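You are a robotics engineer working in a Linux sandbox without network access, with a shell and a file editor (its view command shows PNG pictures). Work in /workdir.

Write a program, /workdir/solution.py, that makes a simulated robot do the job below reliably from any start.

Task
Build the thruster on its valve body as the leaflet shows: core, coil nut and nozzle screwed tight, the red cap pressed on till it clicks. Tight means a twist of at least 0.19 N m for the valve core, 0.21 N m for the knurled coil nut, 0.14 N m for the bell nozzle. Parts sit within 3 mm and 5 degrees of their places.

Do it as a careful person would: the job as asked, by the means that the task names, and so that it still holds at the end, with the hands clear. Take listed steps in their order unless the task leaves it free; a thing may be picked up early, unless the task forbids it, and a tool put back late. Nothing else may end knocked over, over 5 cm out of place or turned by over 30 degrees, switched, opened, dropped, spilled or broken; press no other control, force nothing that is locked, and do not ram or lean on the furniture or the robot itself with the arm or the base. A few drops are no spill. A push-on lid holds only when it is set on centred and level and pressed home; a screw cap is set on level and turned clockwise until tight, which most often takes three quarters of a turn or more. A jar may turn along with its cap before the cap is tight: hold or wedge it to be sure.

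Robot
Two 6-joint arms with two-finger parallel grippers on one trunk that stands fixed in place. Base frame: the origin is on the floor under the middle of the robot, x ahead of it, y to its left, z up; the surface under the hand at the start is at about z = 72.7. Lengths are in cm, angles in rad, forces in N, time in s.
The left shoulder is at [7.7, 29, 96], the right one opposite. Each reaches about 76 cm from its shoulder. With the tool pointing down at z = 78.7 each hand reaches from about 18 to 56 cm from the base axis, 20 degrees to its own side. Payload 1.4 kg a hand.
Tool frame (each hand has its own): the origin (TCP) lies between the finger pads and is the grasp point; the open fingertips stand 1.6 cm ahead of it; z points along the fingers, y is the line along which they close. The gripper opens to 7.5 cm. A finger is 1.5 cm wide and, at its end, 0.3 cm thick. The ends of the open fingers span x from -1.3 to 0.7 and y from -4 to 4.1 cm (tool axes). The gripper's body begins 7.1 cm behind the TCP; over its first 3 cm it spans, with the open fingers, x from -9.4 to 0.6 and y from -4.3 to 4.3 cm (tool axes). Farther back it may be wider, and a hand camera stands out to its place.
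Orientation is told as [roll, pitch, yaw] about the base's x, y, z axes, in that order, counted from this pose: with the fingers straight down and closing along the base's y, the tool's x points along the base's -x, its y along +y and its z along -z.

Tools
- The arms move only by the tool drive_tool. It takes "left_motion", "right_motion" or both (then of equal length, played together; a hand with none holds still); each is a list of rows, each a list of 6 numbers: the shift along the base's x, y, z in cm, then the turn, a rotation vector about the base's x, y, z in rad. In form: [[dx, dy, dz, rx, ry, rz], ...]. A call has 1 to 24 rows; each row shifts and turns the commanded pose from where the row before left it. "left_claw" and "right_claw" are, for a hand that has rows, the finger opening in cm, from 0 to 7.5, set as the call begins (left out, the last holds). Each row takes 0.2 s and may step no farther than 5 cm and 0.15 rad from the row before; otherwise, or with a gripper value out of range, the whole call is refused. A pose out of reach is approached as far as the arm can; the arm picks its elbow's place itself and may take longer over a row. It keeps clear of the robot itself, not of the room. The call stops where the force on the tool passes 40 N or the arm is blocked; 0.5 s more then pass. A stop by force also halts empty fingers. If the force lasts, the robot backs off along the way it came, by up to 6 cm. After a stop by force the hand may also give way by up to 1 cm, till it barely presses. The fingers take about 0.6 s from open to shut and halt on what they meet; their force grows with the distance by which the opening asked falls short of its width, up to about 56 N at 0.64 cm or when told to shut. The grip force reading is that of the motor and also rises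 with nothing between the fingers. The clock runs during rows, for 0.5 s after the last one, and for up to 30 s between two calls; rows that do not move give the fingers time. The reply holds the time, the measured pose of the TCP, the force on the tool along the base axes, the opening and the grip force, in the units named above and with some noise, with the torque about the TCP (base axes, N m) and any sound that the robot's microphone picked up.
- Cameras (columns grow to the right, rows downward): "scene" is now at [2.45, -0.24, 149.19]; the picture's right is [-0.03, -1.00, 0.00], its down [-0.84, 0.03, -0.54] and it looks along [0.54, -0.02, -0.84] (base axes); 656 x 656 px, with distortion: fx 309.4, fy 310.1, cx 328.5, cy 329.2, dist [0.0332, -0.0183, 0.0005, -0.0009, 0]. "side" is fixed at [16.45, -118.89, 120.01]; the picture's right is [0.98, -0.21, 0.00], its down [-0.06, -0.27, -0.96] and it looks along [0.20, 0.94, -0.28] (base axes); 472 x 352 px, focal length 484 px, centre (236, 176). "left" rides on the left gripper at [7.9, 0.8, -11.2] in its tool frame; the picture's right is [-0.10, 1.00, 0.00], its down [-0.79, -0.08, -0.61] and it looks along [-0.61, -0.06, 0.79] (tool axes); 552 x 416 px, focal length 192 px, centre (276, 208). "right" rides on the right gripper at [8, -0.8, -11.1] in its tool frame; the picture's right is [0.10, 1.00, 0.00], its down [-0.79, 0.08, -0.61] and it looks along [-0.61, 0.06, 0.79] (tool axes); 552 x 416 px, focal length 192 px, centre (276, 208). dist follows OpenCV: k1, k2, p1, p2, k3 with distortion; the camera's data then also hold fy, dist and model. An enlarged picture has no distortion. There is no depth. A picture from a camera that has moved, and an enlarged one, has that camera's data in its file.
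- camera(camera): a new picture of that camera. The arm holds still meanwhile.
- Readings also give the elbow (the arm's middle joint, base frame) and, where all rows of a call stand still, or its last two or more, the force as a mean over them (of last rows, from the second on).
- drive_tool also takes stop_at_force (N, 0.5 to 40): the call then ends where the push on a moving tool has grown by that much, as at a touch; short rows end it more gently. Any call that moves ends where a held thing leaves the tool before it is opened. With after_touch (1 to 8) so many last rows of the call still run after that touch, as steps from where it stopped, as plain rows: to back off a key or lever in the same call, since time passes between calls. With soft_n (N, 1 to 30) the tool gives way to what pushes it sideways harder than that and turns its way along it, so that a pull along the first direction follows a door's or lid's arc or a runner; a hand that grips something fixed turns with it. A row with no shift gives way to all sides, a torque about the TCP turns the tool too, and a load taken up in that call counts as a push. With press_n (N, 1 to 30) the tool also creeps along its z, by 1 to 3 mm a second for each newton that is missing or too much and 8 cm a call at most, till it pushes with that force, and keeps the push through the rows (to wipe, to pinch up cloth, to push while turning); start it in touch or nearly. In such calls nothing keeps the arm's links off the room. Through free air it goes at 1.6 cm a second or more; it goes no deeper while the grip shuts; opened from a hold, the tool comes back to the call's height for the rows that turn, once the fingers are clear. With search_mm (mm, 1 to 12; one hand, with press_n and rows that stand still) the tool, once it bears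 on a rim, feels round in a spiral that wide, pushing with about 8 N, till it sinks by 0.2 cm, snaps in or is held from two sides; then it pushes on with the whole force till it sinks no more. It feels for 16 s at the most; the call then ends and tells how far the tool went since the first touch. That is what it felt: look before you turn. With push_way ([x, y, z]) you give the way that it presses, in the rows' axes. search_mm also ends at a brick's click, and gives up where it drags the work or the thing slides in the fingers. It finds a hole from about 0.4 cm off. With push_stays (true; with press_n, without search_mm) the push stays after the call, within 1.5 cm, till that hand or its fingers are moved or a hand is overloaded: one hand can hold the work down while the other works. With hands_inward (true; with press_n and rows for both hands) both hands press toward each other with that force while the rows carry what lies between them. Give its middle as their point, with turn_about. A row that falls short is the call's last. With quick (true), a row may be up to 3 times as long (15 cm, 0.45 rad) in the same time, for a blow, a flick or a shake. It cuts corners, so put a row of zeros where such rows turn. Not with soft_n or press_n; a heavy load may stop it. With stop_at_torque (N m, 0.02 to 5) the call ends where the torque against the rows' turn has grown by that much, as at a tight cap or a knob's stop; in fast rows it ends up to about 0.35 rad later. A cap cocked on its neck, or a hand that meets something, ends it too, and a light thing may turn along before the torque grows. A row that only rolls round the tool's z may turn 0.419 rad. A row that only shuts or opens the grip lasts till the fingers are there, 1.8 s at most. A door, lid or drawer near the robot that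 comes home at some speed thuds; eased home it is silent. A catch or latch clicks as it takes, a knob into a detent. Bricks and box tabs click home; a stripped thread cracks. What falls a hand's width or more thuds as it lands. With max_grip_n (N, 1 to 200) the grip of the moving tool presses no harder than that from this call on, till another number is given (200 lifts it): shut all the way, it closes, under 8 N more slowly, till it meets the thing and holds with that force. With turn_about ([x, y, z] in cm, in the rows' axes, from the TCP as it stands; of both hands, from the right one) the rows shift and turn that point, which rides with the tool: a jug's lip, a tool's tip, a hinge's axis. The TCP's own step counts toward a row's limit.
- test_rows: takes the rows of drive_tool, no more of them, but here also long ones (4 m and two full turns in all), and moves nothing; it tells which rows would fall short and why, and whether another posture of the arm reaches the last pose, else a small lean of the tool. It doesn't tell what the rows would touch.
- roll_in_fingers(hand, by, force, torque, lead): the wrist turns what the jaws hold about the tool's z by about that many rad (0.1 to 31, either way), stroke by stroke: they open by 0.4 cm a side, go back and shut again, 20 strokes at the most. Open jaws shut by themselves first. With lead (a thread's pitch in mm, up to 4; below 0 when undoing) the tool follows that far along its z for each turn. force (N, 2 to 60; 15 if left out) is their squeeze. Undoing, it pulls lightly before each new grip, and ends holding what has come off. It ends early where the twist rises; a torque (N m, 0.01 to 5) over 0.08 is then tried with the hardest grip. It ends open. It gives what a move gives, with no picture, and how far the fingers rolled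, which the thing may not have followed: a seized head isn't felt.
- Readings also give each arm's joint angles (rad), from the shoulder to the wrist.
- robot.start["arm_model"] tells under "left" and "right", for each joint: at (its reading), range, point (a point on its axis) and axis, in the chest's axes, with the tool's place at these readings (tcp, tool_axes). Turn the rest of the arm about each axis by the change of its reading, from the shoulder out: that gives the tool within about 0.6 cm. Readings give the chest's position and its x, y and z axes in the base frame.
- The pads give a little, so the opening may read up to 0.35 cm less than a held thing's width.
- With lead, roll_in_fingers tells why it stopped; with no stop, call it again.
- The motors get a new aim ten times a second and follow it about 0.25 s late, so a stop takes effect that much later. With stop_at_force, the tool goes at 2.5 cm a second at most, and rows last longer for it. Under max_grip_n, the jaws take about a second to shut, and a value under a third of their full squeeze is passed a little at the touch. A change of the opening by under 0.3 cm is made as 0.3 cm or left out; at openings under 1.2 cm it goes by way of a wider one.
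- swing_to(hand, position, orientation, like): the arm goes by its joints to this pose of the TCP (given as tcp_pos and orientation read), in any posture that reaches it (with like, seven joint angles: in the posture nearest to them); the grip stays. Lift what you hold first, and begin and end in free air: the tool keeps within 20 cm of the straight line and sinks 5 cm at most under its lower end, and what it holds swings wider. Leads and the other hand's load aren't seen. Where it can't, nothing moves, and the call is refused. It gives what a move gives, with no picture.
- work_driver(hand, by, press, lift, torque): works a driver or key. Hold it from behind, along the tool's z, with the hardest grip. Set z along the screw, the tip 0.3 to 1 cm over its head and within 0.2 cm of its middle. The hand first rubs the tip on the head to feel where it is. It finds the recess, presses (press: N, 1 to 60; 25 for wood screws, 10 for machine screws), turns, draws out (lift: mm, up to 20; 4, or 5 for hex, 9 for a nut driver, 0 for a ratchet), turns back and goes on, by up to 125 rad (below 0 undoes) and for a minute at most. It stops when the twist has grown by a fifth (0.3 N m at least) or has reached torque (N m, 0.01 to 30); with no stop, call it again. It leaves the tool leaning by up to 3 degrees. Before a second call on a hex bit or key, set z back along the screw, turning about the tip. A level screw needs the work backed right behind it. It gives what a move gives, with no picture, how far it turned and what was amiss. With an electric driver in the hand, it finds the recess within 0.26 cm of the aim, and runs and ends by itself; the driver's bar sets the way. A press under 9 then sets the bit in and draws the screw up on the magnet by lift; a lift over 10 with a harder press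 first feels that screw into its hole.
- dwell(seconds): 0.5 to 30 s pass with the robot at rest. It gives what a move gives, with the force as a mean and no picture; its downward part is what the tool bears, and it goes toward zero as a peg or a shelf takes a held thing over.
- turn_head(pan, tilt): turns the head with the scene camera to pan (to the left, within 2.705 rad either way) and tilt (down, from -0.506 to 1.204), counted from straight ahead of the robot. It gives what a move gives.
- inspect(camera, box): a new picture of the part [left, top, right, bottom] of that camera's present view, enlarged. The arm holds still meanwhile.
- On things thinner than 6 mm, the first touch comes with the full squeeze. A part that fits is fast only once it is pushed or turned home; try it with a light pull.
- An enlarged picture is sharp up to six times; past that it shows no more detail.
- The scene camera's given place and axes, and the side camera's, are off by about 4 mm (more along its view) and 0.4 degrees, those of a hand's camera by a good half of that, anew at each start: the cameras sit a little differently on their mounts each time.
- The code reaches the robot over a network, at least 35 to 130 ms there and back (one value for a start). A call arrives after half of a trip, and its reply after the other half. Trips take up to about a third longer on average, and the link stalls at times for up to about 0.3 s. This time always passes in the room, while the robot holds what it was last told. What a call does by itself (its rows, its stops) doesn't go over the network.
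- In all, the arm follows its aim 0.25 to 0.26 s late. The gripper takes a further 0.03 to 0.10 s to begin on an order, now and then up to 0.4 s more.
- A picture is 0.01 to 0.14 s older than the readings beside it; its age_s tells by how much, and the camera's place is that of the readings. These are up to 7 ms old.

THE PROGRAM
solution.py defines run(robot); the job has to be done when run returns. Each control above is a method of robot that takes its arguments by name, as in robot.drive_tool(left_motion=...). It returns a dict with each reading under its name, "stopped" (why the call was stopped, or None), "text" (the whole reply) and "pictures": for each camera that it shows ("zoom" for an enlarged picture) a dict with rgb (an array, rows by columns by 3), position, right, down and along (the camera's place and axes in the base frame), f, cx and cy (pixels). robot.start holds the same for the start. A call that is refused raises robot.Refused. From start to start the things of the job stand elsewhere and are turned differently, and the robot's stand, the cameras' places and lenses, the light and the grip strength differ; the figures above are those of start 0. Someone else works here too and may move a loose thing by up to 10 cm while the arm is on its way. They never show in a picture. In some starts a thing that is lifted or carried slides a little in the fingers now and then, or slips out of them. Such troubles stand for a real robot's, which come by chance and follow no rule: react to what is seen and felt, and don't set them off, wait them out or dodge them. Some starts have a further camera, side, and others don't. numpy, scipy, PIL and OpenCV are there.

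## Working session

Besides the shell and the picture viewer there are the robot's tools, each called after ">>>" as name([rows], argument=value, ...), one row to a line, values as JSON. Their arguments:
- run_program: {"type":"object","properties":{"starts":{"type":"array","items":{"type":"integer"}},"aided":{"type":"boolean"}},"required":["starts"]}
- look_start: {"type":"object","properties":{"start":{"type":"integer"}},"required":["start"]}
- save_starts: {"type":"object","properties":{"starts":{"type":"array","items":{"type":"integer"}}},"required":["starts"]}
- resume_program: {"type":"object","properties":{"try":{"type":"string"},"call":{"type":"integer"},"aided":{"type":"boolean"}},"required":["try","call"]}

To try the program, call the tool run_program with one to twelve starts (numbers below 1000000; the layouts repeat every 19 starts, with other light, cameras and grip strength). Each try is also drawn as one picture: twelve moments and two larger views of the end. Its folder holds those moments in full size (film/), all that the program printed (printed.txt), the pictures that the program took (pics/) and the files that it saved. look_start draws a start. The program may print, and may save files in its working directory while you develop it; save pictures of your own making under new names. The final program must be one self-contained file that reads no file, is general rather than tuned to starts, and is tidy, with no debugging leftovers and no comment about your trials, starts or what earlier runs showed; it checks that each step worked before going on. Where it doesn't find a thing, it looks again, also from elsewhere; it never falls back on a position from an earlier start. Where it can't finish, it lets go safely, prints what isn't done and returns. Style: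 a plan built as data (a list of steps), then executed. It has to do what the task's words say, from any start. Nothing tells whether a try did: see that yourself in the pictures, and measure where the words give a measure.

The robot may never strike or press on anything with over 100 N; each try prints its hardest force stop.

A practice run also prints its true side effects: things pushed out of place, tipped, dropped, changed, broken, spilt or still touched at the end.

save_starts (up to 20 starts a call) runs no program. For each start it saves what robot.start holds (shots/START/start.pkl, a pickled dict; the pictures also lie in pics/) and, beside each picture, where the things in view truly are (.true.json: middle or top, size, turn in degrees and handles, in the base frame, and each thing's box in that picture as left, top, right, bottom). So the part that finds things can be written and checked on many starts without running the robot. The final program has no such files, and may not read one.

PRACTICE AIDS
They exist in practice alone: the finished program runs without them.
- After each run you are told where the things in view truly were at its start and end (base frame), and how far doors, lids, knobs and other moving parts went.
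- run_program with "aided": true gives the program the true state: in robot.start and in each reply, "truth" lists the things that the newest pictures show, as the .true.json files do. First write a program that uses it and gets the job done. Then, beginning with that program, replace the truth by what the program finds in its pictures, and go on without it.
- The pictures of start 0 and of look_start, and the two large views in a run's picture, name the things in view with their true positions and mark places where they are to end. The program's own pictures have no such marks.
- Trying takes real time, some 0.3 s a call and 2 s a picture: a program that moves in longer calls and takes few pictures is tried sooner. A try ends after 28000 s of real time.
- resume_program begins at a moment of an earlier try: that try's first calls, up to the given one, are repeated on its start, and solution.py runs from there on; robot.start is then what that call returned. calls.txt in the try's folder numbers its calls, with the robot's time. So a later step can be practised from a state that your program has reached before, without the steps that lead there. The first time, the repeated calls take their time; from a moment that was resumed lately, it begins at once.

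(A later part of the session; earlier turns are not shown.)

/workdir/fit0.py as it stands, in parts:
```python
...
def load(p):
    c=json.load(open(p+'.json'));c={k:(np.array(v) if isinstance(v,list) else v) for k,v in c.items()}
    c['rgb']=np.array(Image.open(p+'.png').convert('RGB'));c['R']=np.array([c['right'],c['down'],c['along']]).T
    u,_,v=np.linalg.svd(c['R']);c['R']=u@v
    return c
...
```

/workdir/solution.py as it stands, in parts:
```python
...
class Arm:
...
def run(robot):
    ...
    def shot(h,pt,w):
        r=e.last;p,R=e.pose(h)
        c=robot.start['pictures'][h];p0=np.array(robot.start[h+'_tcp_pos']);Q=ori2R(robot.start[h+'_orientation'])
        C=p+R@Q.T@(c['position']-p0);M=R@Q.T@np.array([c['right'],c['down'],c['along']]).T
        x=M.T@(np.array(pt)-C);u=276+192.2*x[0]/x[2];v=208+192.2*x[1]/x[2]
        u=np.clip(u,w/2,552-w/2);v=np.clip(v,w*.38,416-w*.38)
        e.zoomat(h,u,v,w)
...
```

View /workdir/v/a.png

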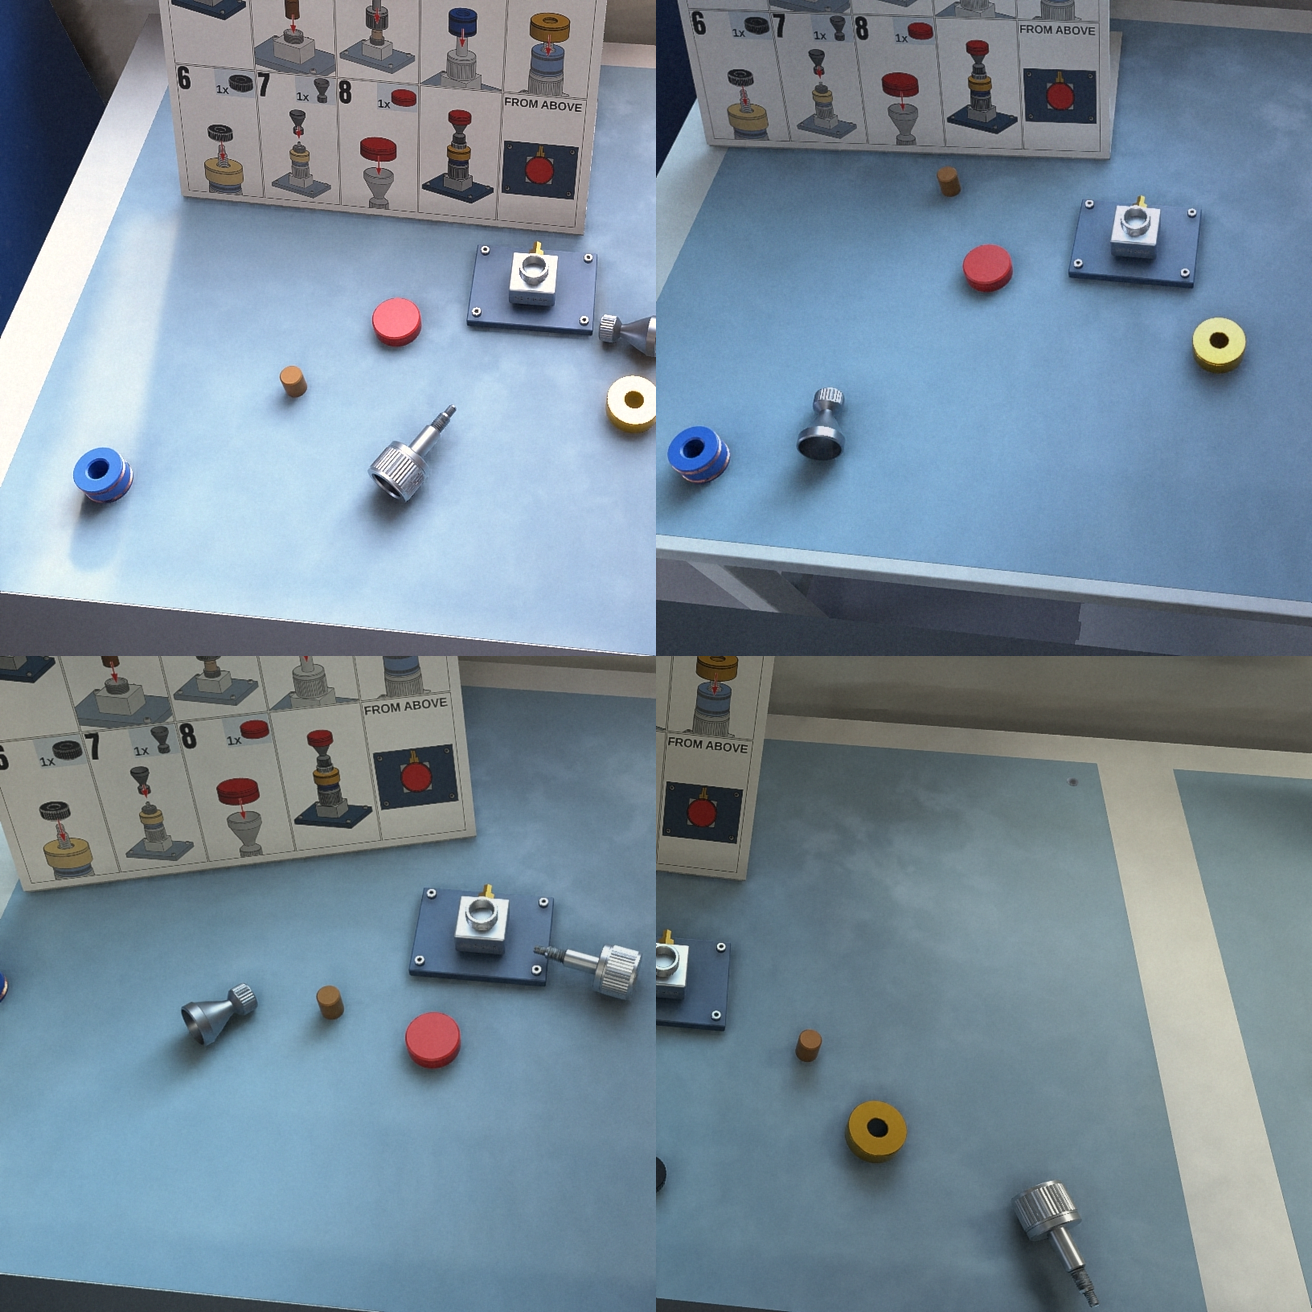

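```bash
mkdir -p /workdir/src; cd /workdir/src; cat > p1_geometry.py <<'EOF'
"""Builds the cold gas thruster on its valve body, step by step as the leaflet shows.

Lengths are in cm, angles in rad. A pose is a 4 x 4 matrix. A part's own frame has its
origin in the middle of its foot and z along its axis, pointing up once it is mounted.
"""
import itertools
from dataclasses import dataclass, field

import cv2
import numpy as np
from scipy.spatial.transform import Rotation

DEG = np.pi / 180
X, Y, Z = np.eye(3)


class Trouble(Exception):
    """A step did not work out."""


# ------------------------------------------------------------------ geometry

def rot(vector):
    return cv2.Rodrigues(np.asarray(vector, float))[0]


def rotvec(matrix):
    return Rotation.from_matrix(matrix).as_rotvec()


def unit(vector):
    return vector / np.linalg.norm(vector, axis=-1, keepdims=True)


def pose(axes=np.eye(3), place=(0, 0, 0)):
    result = np.eye(4)
    result[:3, :3], result[:3, 3] = axes, place
    return result


def inverse(a):
    return pose(a[:3, :3].T, -a[:3, :3].T @ a[:3, 3])


def apply(a, points):
    return np.asarray(points, float) @ a[:3, :3].T + a[:3, 3]


def shifted(a, by):
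    return pose(a[:3, :3], a[:3, 3] + by)


def turned(a, vector, about):
    turn = rot(vector)
    return pose(turn @ a[:3, :3], about + turn @ (a[:3, 3] - about))


def between(a, b, share):
    turn = rotvec(b[:3, :3] @ a[:3, :3].T)
    return pose(rot(share * turn) @ a[:3, :3], a[:3, 3] + share * (b[:3, 3] - a[:3, 3]))


def turn_onto(a, b):
    """The shortest rotation vector that takes direction a to direction b."""
    axis = np.cross(a, b)
    size = np.linalg.norm(axis)
    return axis / max(size, 1e-12) * np.arctan2(size, a @ b)


def heading(vector):
    return np.arctan2(vector[1], vector[0])


# ------------------------------------------------------------------ kinematics

FINGERS_DOWN = np.diag([-1.0, 1.0, -1.0])
SHOULDER_OUT, UPPER_ARM, FOREARM, FOREARM_KINK, WRIST_LINK = 2.0, 26.4, 25.224, 0.2402, 7.4
WRIST_TO_TCP = np.array([4.4, 0.0, 16.63])
JOINT_LOW = np.array([-2.5, -1.536, 0.45, -1.536, -1.536, -2.059])
JOINT_HIGH = np.array([2.5, 2.059, 3.054, 1.536, 1.536, 2.059])


def attitude(azimuth, lean):
    """Tool axes with the fingers closing level and leaning from straight down to an azimuth."""
    return rot(azimuth * Z) @ rot(-lean * Y) @ FINGERS_DOWN


def forward(joints):
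    """The tool's pose, counted from the arm's first axis at the shoulder's height."""
    swing, shoulder, elbow, pitch, sway, roll = joints
    fore, hand = shoulder + elbow - FOREARM_KINK, shoulder + elbow + pitch - np.pi
    out = SHOULDER_OUT + UPPER_ARM * np.sin(shoulder) + FOREARM * np.sin(fore) - WRIST_LINK * np.sin(hand)
    up = UPPER_ARM * np.cos(shoulder) + FOREARM * np.cos(fore) - WRIST_LINK * np.cos(hand)
    axes = rot(swing * Z) @ rot(hand * Y) @ rot(sway * X) @ rot(roll * Z) @ FINGERS_DOWN
    return pose(axes, np.array([out * np.cos(swing), out * np.sin(swing), up]) + axes @ WRIST_TO_TCP)


def backward(poses):
    """Joint angles for one pose or an array of poses; too far away, the elbow is straight."""
    axes = poses[..., :3, :3]
    wrist = poses[..., :3, 3] - axes @ WRIST_TO_TCP
    swing = np.arctan2(wrist[..., 1], wrist[..., 0])
    cos, sin = np.cos(swing)[..., None], np.sin(swing)[..., None]
    m = axes @ FINGERS_DOWN
    radial, sideways = cos * m[..., 0, :] + sin * m[..., 1, :], cos * m[..., 1, :] - sin * m[..., 0, :]
    hand = np.arctan2(radial[..., 2], m[..., 2, 2])
    sway = -np.arcsin(np.clip(sideways[..., 2], -1, 1))
    roll = np.arctan2(sideways[..., 0], sideways[..., 1])
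    out = np.hypot(wrist[..., 0], wrist[..., 1]) + WRIST_LINK * np.sin(hand) - SHOULDER_OUT
    up = wrist[..., 2] + WRIST_LINK * np.cos(hand)
    bend = np.arccos(np.clip((out ** 2 + up ** 2 - UPPER_ARM ** 2 - FOREARM ** 2) / (2 * UPPER_ARM * FOREARM), -1, 1))
    shoulder = np.arctan2(out, up) - np.arctan2(FOREARM * np.sin(bend), UPPER_ARM + FOREARM * np.cos(bend))
    elbow = bend + FOREARM_KINK
    return np.stack([swing, shoulder, elbow, hand + np.pi - shoulder - elbow, sway, roll], -1)


def twist(a, b):
    """Shift and turn that take pose a to pose b."""
    return np.r_[b[:3, 3] - a[:3, 3], rotvec(b[:3, :3] @ a[:3, :3].T)]


def jacobian(joints):
    here = forward(joints)
    return np.array([twist(here, forward(joints + step)) for step in 1e-4 * np.eye(6)]).T / 1e-4


EOF
cat > p2_vision.py <<'EOF'
# ------------------------------------------------------------------ shapes

SIGHT_STEPS = np.r_[np.arange(0.06, 1.0, 0.08), np.arange(1.0, 4.0, 0.15), np.arange(4.0, 14.0, 0.35)]


def sight_lines(points, eye):
    return points[:, None] + SIGHT_STEPS[:, None] * unit(eye - points)[:, None]


class Shape:
    """A thing as a camera sees it: turned solids and blocks, and the rings and lines on them.

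    A turned solid is (x, y, outside, inside), each side a list of (radius, z) from the foot up.
    A ring is (x, y, radius, z), a line two points, a block its lowest and its highest corner.
    """

    def __init__(self, solids=(), rings=(), blocks=(), lines=()):
        self.solids = [(x, y, np.array(outside, float), np.array(inside, float).reshape(-1, 2))
                       for x, y, outside, inside in solids]
        self.rings = np.array(rings, float).reshape(-1, 4)
        self.blocks = np.array(blocks, float).reshape(-1, 2, 3)
        self.lines = np.array(lines, float).reshape(-1, 2, 3)
        self.flanks = [(x, y, *a, *b) for x, y, outside, _ in self.solids
                       for a, b in zip(outside, outside[1:]) if b[1] - a[1] > 0.55]

    def carrying(self, other, height):
        solids = [(x, y, outside + (0, height), inside + (0, height)) for x, y, outside, inside in other.solids]
        return Shape(self.solids + solids, np.vstack([self.rings, other.rings + (0, 0, 0, height)]),
                     self.blocks, self.lines)

    def contains(self, points, slack=0.03):
        hit = np.zeros(points.shape[:-1], bool)
        for x, y, outside, inside in self.solids:
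            near = (points[..., 2] > outside[0, 1] + slack) & (points[..., 2] < outside[-1, 1] - slack)
            chosen = points[near]
            radius, z = np.hypot(chosen[:, 0] - x, chosen[:, 1] - y), chosen[:, 2]
            solid = radius < np.interp(z, outside[:, 1], outside[:, 0]) - slack
            if len(inside):
                solid &= radius > np.interp(z, inside[:, 1], inside[:, 0], -1, -1) + slack
            hit[near] |= solid
        for low, high in self.blocks:
            hit |= ((points > low + slack) & (points < high - slack)).all(-1)
        return hit

    def edges(self, eye):
        """Points on the edges that can be seen from the eye, and the edges' directions there."""
        points, directions, lines = [], [], list(self.lines)
        for x, y, radius, z in self.rings:
            count = int(10 + 14 * radius)
            angle = heading(eye - (x, y, 0)) + (np.arange(count) + 0.5) * 2 * np.pi / count
            cos, sin = np.cos(angle), np.sin(angle)
            points.append(np.c_[x + radius * cos, y + radius * sin, np.full(count, z)])
            directions.append(np.c_[-sin, cos, np.zeros(count)])
        for x, y, r1, z1, r2, z2 in self.flanks:
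            grazing = (r1 + (r2 - r1) / (z2 - z1) * (eye[2] - z1)) / np.hypot(eye[0] - x, eye[1] - y)
            for side in (-1, 1) if abs(grazing) < 0.95 else ():
                angle = heading(eye - (x, y, 0)) + side * np.arccos(grazing)
                lines.append(np.array([(x + r * np.cos(angle), y + r * np.sin(angle), z)
                                       for r, z in ((r1, z1), (r2, z2))]))
        for a, b in lines:
            count = int(min(3 + 3 * np.linalg.norm(b - a), 14))
            points.append(a + (np.arange(1, count + 1) / (count + 1))[:, None] * (b - a))
            directions.append(np.tile(unit(b - a), (count, 1)))
        points, directions = np.vstack(points), np.vstack(directions)
        seen = ~self.contains(sight_lines(points, eye)).any(1)
        return points[seen], directions[seen]


def turned_shape(outside, inside, rings):
    return Shape([(0, 0, outside, inside)], [(0, 0, radius, z) for radius, z in rings])


def valve_body():
    def rim(x, y, z):
        corners = [(-x, -y, z), (x, -y, z), (x, y, z), (-x, y, z)]
        return list(zip(corners, corners[1:] + corners[:1]))

    signs = list(itertools.product((-1, 1), repeat=2))
    screws = [(3.6 * a, 5.1 * b) for a, b in signs]
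    boss = (0, 0, [(1.41, 3.2), (1.41, 4.45), (1.345, 4.55)], [(1.05, 3.3), (1.05, 4.47), (1.11, 4.55)])
    return Shape(solids=[boss] + [(x, y, [(0.39, 0.9), (0.39, 1.4)], []) for x, y in screws],
                 rings=[(0, 0, 1.345, 4.55), (0, 0, 1.11, 4.55)]
                 + [(x, y, radius, 1.4) for x, y in screws for radius in (0.195, 0.385)],
                 blocks=[((-4.42, -5.92, 0), (4.42, 5.92, 0.96)), ((-2.14, -2.14, 0), (2.14, 2.14, 3.26))],
                 lines=rim(4.42, 5.92, 0.96) + rim(2.14, 2.14, 3.26)
                 + [((2.14 * a, 2.14 * b, 1.0), (2.14 * a, 2.14 * b, 3.2)) for a, b in signs])


BODY = valve_body()
FILTER = turned_shape([(0.88, 0), (1.0, 0.12), (1.0, 2.48), (0.88, 2.6)], [],
                      [(0.88, 0), (1.0, 0.12), (1.0, 2.48), (0.88, 2.6)])
CORE = turned_shape([(2.08, 0), (2.18, 0.1), (2.18, 3.2), (2.08, 3.3), (0.8, 3.301), (0.8, 6.34),
                     (0.6, 6.341), (0.6, 7.94), (0.4, 7.941), (0.4, 9.1)], [(1.6, 0), (1.47, 0.15), (1.47, 2.6)],
                    [(2.08, 0), (1.47, 0.15), (2.18, 0.3), (2.18, 2.7), (2.18, 3.2), (0.8, 6.34),
                     (0.6, 7.94), (0.4, 9.1)])
COIL = turned_shape([(1.95, 0), (2.0, 0.05), (2.0, 2.75), (1.95, 2.8)],
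                    [(0.99, 0), (0.85, 0.15), (0.85, 2.65), (0.99, 2.8)],
                    [(2.0, 0.05), (0.99, 0), (1.95, 2.8), (0.99, 2.8), (0.85, 2.65)])
SHIELD = turned_shape([(2.4, 0), (2.4, 1.85), (2.36, 1.9)], [(2.06, 0), (2.06, 1.5), (0.86, 1.501), (0.86, 1.9)],
                      [(2.4, 0), (2.06, 0), (2.36, 1.9), (0.87, 1.9)])
NUT = turned_shape([(1.42, 0), (1.5, 0.08), (1.5, 1.27), (1.42, 1.35)], [(0.65, 0), (0.65, 1.35)],
                   [(1.5, 0.08), (0.65, 0), (1.42, 1.35), (0.65, 1.35)])
NOZZLE = turned_shape([(1.15, 0), (1.23, 0.08), (1.23, 1.36), (0.53, 1.93), (1.35, 3.5), (1.86, 4.6),
                       (1.9, 4.61), (1.9, 5.42), (1.82, 5.5)], [(0.3, 2.2), (1.68, 5.5)],
                      [(1.23, 0.08), (0.45, 0), (1.23, 1.36), (1.9, 4.6), (1.9, 5.42), (1.68, 5.5)])
CAP = turned_shape([(2.25, 0), (2.3, 0.05), (2.3, 1.5), (2.18, 1.62)], [(1.95, 0), (1.95, 1.1)],
                   [(2.3, 0.05), (1.95, 0), (2.3, 1.5), (2.18, 1.62)])


# ------------------------------------------------------------------ pictures

EDGE_BINS = 8


@dataclass
class Match:
    """Where a shape stands in a camera's frame, and how much of its outline the picture bears out."""
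    pose: np.ndarray
    quality: float


class Picture:
    def __init__(self, shot):
        self.rgb, self.focal = np.asarray(shot["rgb"], np.uint8), shot["f"]
        self.centre = np.array([shot["cx"], shot["cy"]], float)
        self.size = np.array(self.rgb.shape[1::-1])
        axes = np.array([shot["right"], shot["down"], shot["along"]]).T
        self.pose = pose(Rotation.from_matrix(axes).as_matrix(), shot["position"])
        self.soft = cv2.GaussianBlur(self.rgb.astype(np.float32), (0, 0), 0.8)
        self.grain = 1.5 + 1.5 * np.median(np.linalg.norm(np.diff(self.soft[::4], axis=1), axis=2))
        self.edge_maps = {}

    def pixels(self, points):
        return points[..., :2] / np.maximum(points[..., 2:], 0.1) * self.focal + self.centre

    def rays(self, pixels):
        return np.concatenate([(pixels - self.centre) / self.focal, np.ones_like(pixels[..., :1])], -1)

    def outline(self, shape, where, cover=None):
        """A shape's visible edge points in the camera's frame, their pixels and their normals."""
        points, directions = shape.edges(inverse(where)[:3, 3])
        points, directions = apply(where, points), directions @ where[:3, :3].T
        pixels = self.pixels(points)
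        along = unit(self.pixels(points + 1e-3 * directions) - pixels + 1e-12)
        keep = ((pixels > 2) & (pixels < self.size - 2)).all(1)
        if cover:
            keep &= ~cover(sight_lines(points, np.zeros(3))).any(1)
        return points[keep], pixels[keep], along[keep, ::-1] * (-1, 1)

    def nearest_edges(self, pixels, normals, spread):
        """For each pixel: the way along its normal to the likeliest edge, and how clear that is."""
        steps = np.arange(-int(2.5 * spread + 2), int(2.5 * spread + 2) + 0.1, 0.5)
        strips = []
        for aside in (-1.5, 0.0, 1.5):
            at = pixels[:, None] + steps[:, None] * normals[:, None] + aside * (normals[:, ::-1] * (1, -1))[:, None]
            at = (at - 0.5).astype(np.float32)
            strips.append(cv2.remap(self.soft, at[..., 0], at[..., 1], cv2.INTER_LINEAR, None, cv2.BORDER_REPLICATE))
        mean = sum(strips) / 3
        across = np.linalg.norm(mean[:, 2:] - mean[:, :-2], axis=2)
        along = np.linalg.norm(strips[2] - strips[0], axis=2)[:, 2:-2] / 3
        before, peak, after = across[:, :-2], across[:, 1:-1], across[:, 2:]
        crest = (peak > before) & (peak >= after)
        offset = steps[2:-2] + crest * 0.25 * (before - after) / np.minimum(before - 2 * peak + after, -1e-6)
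        clear = crest * peak ** 2 / (peak ** 2 + 4 * along ** 2 + self.grain ** 2)
        best = np.arange(len(pixels)), (clear * peak ** 0.3 * np.exp(-0.5 * (offset / spread) ** 2)).argmax(1)
        return offset[best], clear[best]

    def edge_map(self, shrink):
        """How clearly an edge of each direction runs near each pixel of the shrunk picture."""
        if shrink not in self.edge_maps:
            small = cv2.resize(self.soft, None, fx=1 / shrink, fy=1 / shrink, interpolation=cv2.INTER_AREA)
            du, dv = (cv2.Sobel(small, cv2.CV_32F, *order) / 8 for order in ((1, 0), (0, 1)))
            uu, uv, vv = (du * du).sum(2), (du * dv).sum(2), (dv * dv).sum(2)
            energy = uu + vv
            clear = energy / (energy + 2 * self.grain ** 2 + 0.5 * cv2.blur(energy, (7, 7)))
            maps = []
            for angle in np.arange(EDGE_BINS) * np.pi / EDGE_BINS:
                cos, sin = float(np.cos(angle)), float(np.sin(angle))
                share = (cos * cos * uu + 2 * cos * sin * uv + sin * sin * vv) / (energy + 1e-6)
                maps.append(cv2.GaussianBlur(cv2.dilate(clear * share ** 4, np.ones((3, 3))), (0, 0), 0.7))
            self.edge_maps[shrink] = maps
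        return self.edge_maps[shrink]

    def slide(self, shape, where, reach, cover=None):
        """Slides the outline over the picture, by up to reach pixels, to where it meets most edges."""
        points, pixels, normals = self.outline(shape, where, cover)
        if len(points) < 20:
            return Match(where, 0.0)
        shrink = int(np.clip(pixels.std(0).max() / 14, 1, 4))
        maps, span = self.edge_map(shrink), int(reach / shrink) + 1
        bins = np.round(np.arctan2(normals[:, 1], normals[:, 0]) * EDGE_BINS / np.pi).astype(int) % EDGE_BINS
        score = np.zeros((2 * span + 1, 2 * span + 1), np.float32)
        for (u, v), index in zip((pixels / shrink).astype(int), bins):
            top, left = max(span - v, 0), max(span - u, 0)
            patch = maps[index][v - span + top:v + span + 1, u - span + left:u + span + 1]
            score[top:top + patch.shape[0], left:left + patch.shape[1]] += patch
        row, column = np.unravel_index(score.argmax(), score.shape)
        middle = points.mean(0)
        towards = self.rays(self.pixels(middle) + shrink * np.array([column - span, row - span]))
        return Match(pose(rot(turn_onto(middle, towards))) @ where, float(score.max()) / len(points))

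    def fit(self, shape, where, cover=None, loose=(0.5, 4 * DEG), axes=None, spreads=(4, 3, 2, 1.5, 1, 1)):
        """Draws the outline onto the picture's edges. loose tells how far the shape may be off its
        place and, in turn, off the given axes."""
        start, axes = where, where[:3, :3] if axes is None else axes
        firm = np.repeat(1 / np.square(loose), 3)
        for spread in spreads:
            points, pixels, normals = self.outline(shape, where, cover)
            if len(points) < 20:
                return Match(where, 0.0)
            offset, clear = self.nearest_edges(pixels, normals, spread)
            middle = points.mean(0)
            slope = np.c_[normals, -(normals * (pixels - self.centre)).sum(1) / self.focal] * self.focal / points[:, 2:]
            slopes = np.c_[slope, np.cross(points - middle, slope)]
            home = np.r_[apply(start @ inverse(where), middle) - middle, rotvec(axes @ where[:3, :3].T)]
            step = np.zeros(6)
            for _ in range(4):
                weight = clear / (1 + ((slopes @ step - offset) / (0.6 * spread)) ** 2) / (1.5 * spread) ** 2
                step = np.linalg.solve(slopes.T @ (weight[:, None] * slopes) + np.diag(firm),
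                                       slopes.T @ (weight * offset) + firm * home)
            where = shifted(turned(where, step[3:], middle), step[:3])
        return Match(where, float(np.mean(clear * np.exp(-0.5 * (slopes @ step - offset) ** 2))))

    def locate(self, shape, guesses, reach, cover=None, loose=(0.5, 4 * DEG), tries=3):
        slid = sorted((self.slide(shape, guess, reach, cover) for guess in guesses), key=lambda m: -m.quality)
        return max((self.fit(shape, m.pose, cover, loose) for m in slid[:tries]), key=lambda m: m.quality)


EOF
cd ..; cat > e4.py <<'EOF'
import pickle
def run(robot):
    s=robot.start
    base={'left':np.array([6,30,96.]),'right':np.array([6,-30,96.])}
    def read(r,h): return pose(Rotation.from_euler('xyz',r[h+'_orientation']).as_matrix()@FINGERS_DOWN,r[h+'_tcp_pos'])
    cmd={h:read(s,h) for h in base}
    cam={h:inverse(cmd[h])@Picture(s['pictures'][h]).pose for h in base}
    B={2:(46.8,4.3),5:(50.9,3.7),13:(51.3,-1.2),14:(47.1,3.5)}
    f=[t for t in s['truth'] if 'filter' in t['name']][0]['centre'][0]
    b=np.array([*B[{41.2:2,25.1:5,52.1:13,52.5:14}[f]],74.5])
    log=[]
    def move(h,T,step=4):
        q0=backward(shifted(cmd[h],-base[h]));q1=backward(shifted(T,-base[h]))
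        t=twist(cmd[h],T);n=int(max(2,np.linalg.norm(t[:3])/3,np.linalg.norm(t[3:])/.11,np.abs(q1-q0).max()/.09)+1)
        P=[cmd[h]]+[shifted(forward(q0+(q1-q0)*k/n),base[h]) for k in range(1,n+1)]
        rows=[twist(a,c).tolist() for a,c in zip(P,P[1:])];cmd[h]=T
        for i in range(0,n,24): r=robot.drive_tool(**{h+'_motion':rows[i:i+24]})
        return r
    g=np.random.default_rng(1)
    for h in base: move(h,pose(attitude(np.sign(base[h][1])*.9,.2),[24,np.sign(base[h][1])*50,100]))
    for h in base:
        az0=heading(b-base[h]);k=0
        while k<26:
            az=az0+g.uniform(-1.7,1.7);lean=g.uniform(-.5,1.1);dist=g.uniform(15,30)
            R=attitude(az,lean)@rot(g.normal()*.15*Z)
            dirn=R@unit(np.array([g.uniform(-.3,.25),g.uniform(-.4,.4),1]))
            T=pose(R,b-dist*dirn-R@cam[h][:3,3])
            q=backward(shifted(T,-base[h]))
            if (q<JOINT_LOW+.15).any() or (q>JOINT_HIGH-.15).any():continue
            if T[2,3]<84 or (T@cam[h])[2,3]<84 or T[0,3]>b[0]+2 or apply(T,[-4,0,-16])[0]<24 or apply(T,[-4,0,-16])[0]>b[0]+3:continue
            k+=1
            mid=between(cmd[h],T,.5)
            r=move(h,T)
            x=apply(inverse(read(r,h)@cam[h]),b);u,v=x[:2]/x[2]*192.2+[276,208];w=min(192.2*17/x[2]+50,400)
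            u=np.clip(u,w/2,552-w/2);v=np.clip(v,w*.38,416-w*.38)
            z=robot.inspect(camera=h,box=[int(u-w/2),int(v-w*.377),int(u+w/2),int(v+w*.377)])
            log.append((h,T,{k:v for k,v in r.items() if k!='pictures'},z['pictures']['zoom']))
        move(h,pose(attitude(np.sign(base[h][1])*.9,.2),[24,np.sign(base[h][1])*50,100]))
    pickle.dump((b,cam,log),open('log.pkl','wb'))
EOF
cat src/p1_geometry.py src/p2_vision.py > lib.py; cat lib.py e4.py > solution.py; python3 -c "
from lib import *
import pickle
for i in (0,5,9):
  s=pickle.load(open(f'shots/{i}/start.pkl','rb'))
  for h,y in (('left',30),('right',-30)):
    T=pose(Rotation.from_euler('xyz',s[h+'_orientation']).as_matrix()@FINGERS_DOWN,np.array(s[h+'_tcp_pos'])-[6,y,96])
    q=backward(T);print(q.round(3),s[h+'_joint angles'],np.abs(forward(q)-T).max().round(5), s['arm_model'][h]['point'][0])
"
```

```text
[-0.526  0.246  1.455  1.424  0.002  0.512] [0.525, 0.246, 0.0, 1.456, 1.422, 1.573, 0.511] 0.0 [6.0, 30.0, -4.09]
[ 0.542  0.266  1.606  1.251  0.017 -0.526] [0.543, 0.267, 0.0, 1.606, 1.251, 1.553, 0.527] 0.0 [6.0, -30.0, -4.09]
[-0.222  0.145  1.753  1.226  0.02   0.212] [0.222, 0.147, 0.0, 1.752, 1.227, 1.59, 0.209] 0.0 [6.0, 30.0, -4.09]
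[-0.447  0.13   1.787  1.262  0.006  0.435] [-0.447, 0.129, 0.0, 1.787, 1.262, 1.564, -0.433] 0.0 [6.0, -30.0, -4.09]
[ 0.724  0.078  1.715  1.35   0.013 -0.712] [-0.724, 0.08, 0.0, 1.714, 1.351, 1.585, -0.712] 0.0 [6.0, 30.0, -4.09]
[ 0.571  0.313  1.544  1.268 -0.014 -0.555] [0.572, 0.314, 0.0, 1.543, 1.269, 1.585, 0.555] 0.0 [6.0, -30.0, -4.09]
```

>>> run_program(starts=[2,5,13,14], aided=true)

```text
start 2: the program ran to its end; ended at 203 s after 116 calls; force stops 0; side effects: none; picture: runs/008_start2/film.png
truly, at the start (base frame, cm): sintered gas filter middle [41.2, -9.3, 74.0], turned 153.0 degrees; solenoid coil middle [36.7, 30.4, 74.1], turned 166.0 degrees; coil shield middle [34.0, -15.0, 73.6], turned 53.0 degrees; valve core middle [25.6, -29.0, 74.8], turned -158.0 degrees; knurled coil nut middle [28.5, 3.5, 73.4], turned 171.0 degrees; bell nozzle middle [30.3, 9.7, 74.3], turned 51.0 degrees; nozzle dust cap middle [52.9, 33.5, 73.5], turned 151.0 degrees
truly, at the end (base frame, cm): sintered gas filter middle [41.2, -9.3, 74.0], turned 153.0 degrees; solenoid coil middle [36.7, 30.4, 74.1], turned 166.0 degrees; coil shield middle [34.0, -15.0, 73.6], turned 53.0 degrees; valve core middle [25.6, -29.0, 74.8], turned -158.0 degrees; knurled coil nut middle [28.5, 3.5, 73.4], turned 171.0 degrees; bell nozzle middle [30.3, 9.7, 74.3], turned 51.0 degrees; nozzle dust cap middle [52.9, 33.5, 73.5], turned 151.0 degrees; mirror segment middle [34.0, -57.0, 73.5], turned -96.0 degrees; mirror segment middle [34.0, -66.0, 73.5], turned -70.0 degrees; mirror segment middle [42.5, -57.0, 73.5], turned -76.0 degrees; mirror segment middle [42.5, -66.0, 73.5], turned -87.0 degrees

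start 5: the program ran to its end; ended at 205 s after 114 calls; force stops 0; side effects: none; picture: runs/008_start5/film.png
truly, at the start (base frame, cm): sintered gas filter middle [25.1, 12.6, 74.0], turned -83.0 degrees; solenoid coil middle [54.4, 24.8, 74.1], turned 119.0 degrees; coil shield middle [54.2, -30.0, 73.6], turned 93.0 degrees; valve core middle [40.9, -18.4, 74.8], turned 116.0 degrees; knurled coil nut middle [30.2, 0.1, 73.4], turned -103.0 degrees; bell nozzle middle [48.3, -7.2, 74.3], turned 123.0 degrees; nozzle dust cap middle [42.9, 45.5, 73.5], turned 14.0 degrees; mirror segment middle [39.0, -57.0, 73.5], turned -96.0 degrees; mirror segment middle [47.5, -57.0, 73.5], turned -76.0 degrees; mirror segment middle [39.0, -66.0, 73.5], turned -70.0 degrees; mirror segment middle [47.5, -66.0, 73.5], turned -87.0 degrees; leaflet middle [71.5, 12.9, 86.0], turned -89.0 degrees
truly, at the end (base frame, cm): sintered gas filter middle [25.1, 12.6, 74.0], turned -83.0 degrees; solenoid coil middle [54.4, 24.8, 74.1], turned 119.0 degrees; coil shield middle [54.2, -30.0, 73.6], turned 93.0 degrees; valve core middle [40.9, -18.4, 74.8], turned 116.0 degrees; knurled coil nut middle [30.2, 0.1, 73.4], turned -103.0 degrees; bell nozzle middle [48.3, -7.2, 74.3], turned 123.0 degrees; nozzle dust cap middle [42.9, 45.5, 73.5], turned 14.0 degrees; mirror segment middle [39.0, -57.0, 73.5], turned -96.0 degrees; mirror segment middle [39.0, -66.0, 73.5], turned -70.0 degrees; mirror segment middle [47.5, -57.0, 73.5], turned -76.0 degrees; mirror segment middle [47.5, -66.0, 73.5], turned -87.0 degrees

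start 13: the program ran to its end; ended at 198 s after 112 calls; force stops 0; side effects: none; picture: runs/008_start13/film.png
truly, at the start (base frame, cm): sintered gas filter middle [52.1, -11.6, 74.0], turned 147.0 degrees; solenoid coil middle [46.2, 15.2, 74.1], turned 133.0 degrees; coil shield middle [34.5, 8.4, 73.6], turned -98.0 degrees; valve core middle [64.5, -13.8, 74.8], turned 36.0 degrees; knurled coil nut middle [45.4, -18.3, 73.4], turned 69.0 degrees; bell nozzle middle [40.2, -2.1, 74.3], turned 148.0 degrees; nozzle dust cap middle [45.4, 25.5, 73.5], turned 62.0 degrees; mirror segment middle [39.0, -62.0, 73.5], turned -96.0 degrees; mirror segment middle [47.5, -62.0, 73.5], turned -76.0 degrees; mirror segment middle [39.0, -71.0, 73.5], turned -70.0 degrees; leaflet middle [69.9, 13.9, 86.0], turned -95.0 degrees; mirror segment middle [47.5, -71.0, 73.5], turned -87.0 degrees
truly, at the end (base frame, cm): sintered gas filter middle [52.1, -11.6, 74.0], turned 147.0 degrees; solenoid coil middle [46.2, 15.2, 74.1], turned 133.0 degrees; coil shield middle [34.5, 8.4, 73.6], turned -98.0 degrees; valve core middle [64.5, -13.8, 74.8], turned 36.0 degrees; knurled coil nut middle [45.4, -18.3, 73.4], turned 69.0 degrees; bell nozzle middle [40.2, -2.1, 74.3], turned 148.0 degrees; nozzle dust cap middle [45.4, 25.5, 73.5], turned 62.0 degrees; mirror segment middle [39.0, -62.0, 73.5], turned -96.0 degrees; mirror segment middle [39.0, -71.0, 73.5], turned -70.0 degrees; mirror segment middle [47.5, -62.0, 73.5], turned -76.0 degrees; mirror segment middle [47.5, -71.0, 73.5], turned -87.0 degrees

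start 14: the program ran to its end; ended at 209 s after 115 calls; force stops 0; side effects: none; picture: runs/008_start14/film.png
truly, at the start (base frame, cm): sintered gas filter middle [52.5, -7.5, 74.0], turned -120.0 degrees; solenoid coil middle [40.5, 15.5, 74.1], turned -128.0 degrees; coil shield middle [38.5, -27.0, 73.6], turned -155.0 degrees; valve core middle [33.0, 3.8, 74.8], turned 99.0 degrees; knurled coil nut middle [23.5, 13.2, 73.4], turned 87.0 degrees; bell nozzle middle [40.5, -10.0, 74.3], turned -119.0 degrees; nozzle dust cap middle [35.1, 25.2, 73.5], turned 174.0 degrees; leaflet middle [61.9, 19.6, 86.0], turned -83.0 degrees
truly, at the end (base frame, cm): sintered gas filter middle [52.5, -7.5, 74.0], turned -120.0 degrees; solenoid coil middle [40.5, 15.5, 74.1], turned -128.0 degrees; coil shield middle [38.5, -27.0, 73.6], turned -155.0 degrees; valve core middle [33.0, 3.8, 74.8], turned 99.0 degrees; knurled coil nut middle [23.5, 13.2, 73.4], turned 87.0 degrees; bell nozzle middle [40.5, -10.0, 74.3], turned -119.0 degrees; nozzle dust cap middle [35.1, 25.2, 73.5], turned 174.0 degrees; mirror segment middle [34.0, -57.0, 73.5], turned -96.0 degrees; mirror segment middle [42.5, -57.0, 73.5], turned -76.0 degrees; mirror segment middle [34.0, -66.0, 73.5], turned -70.0 degrees; mirror segment middle [42.5, -66.0, 73.5], turned -87.0 degrees
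```

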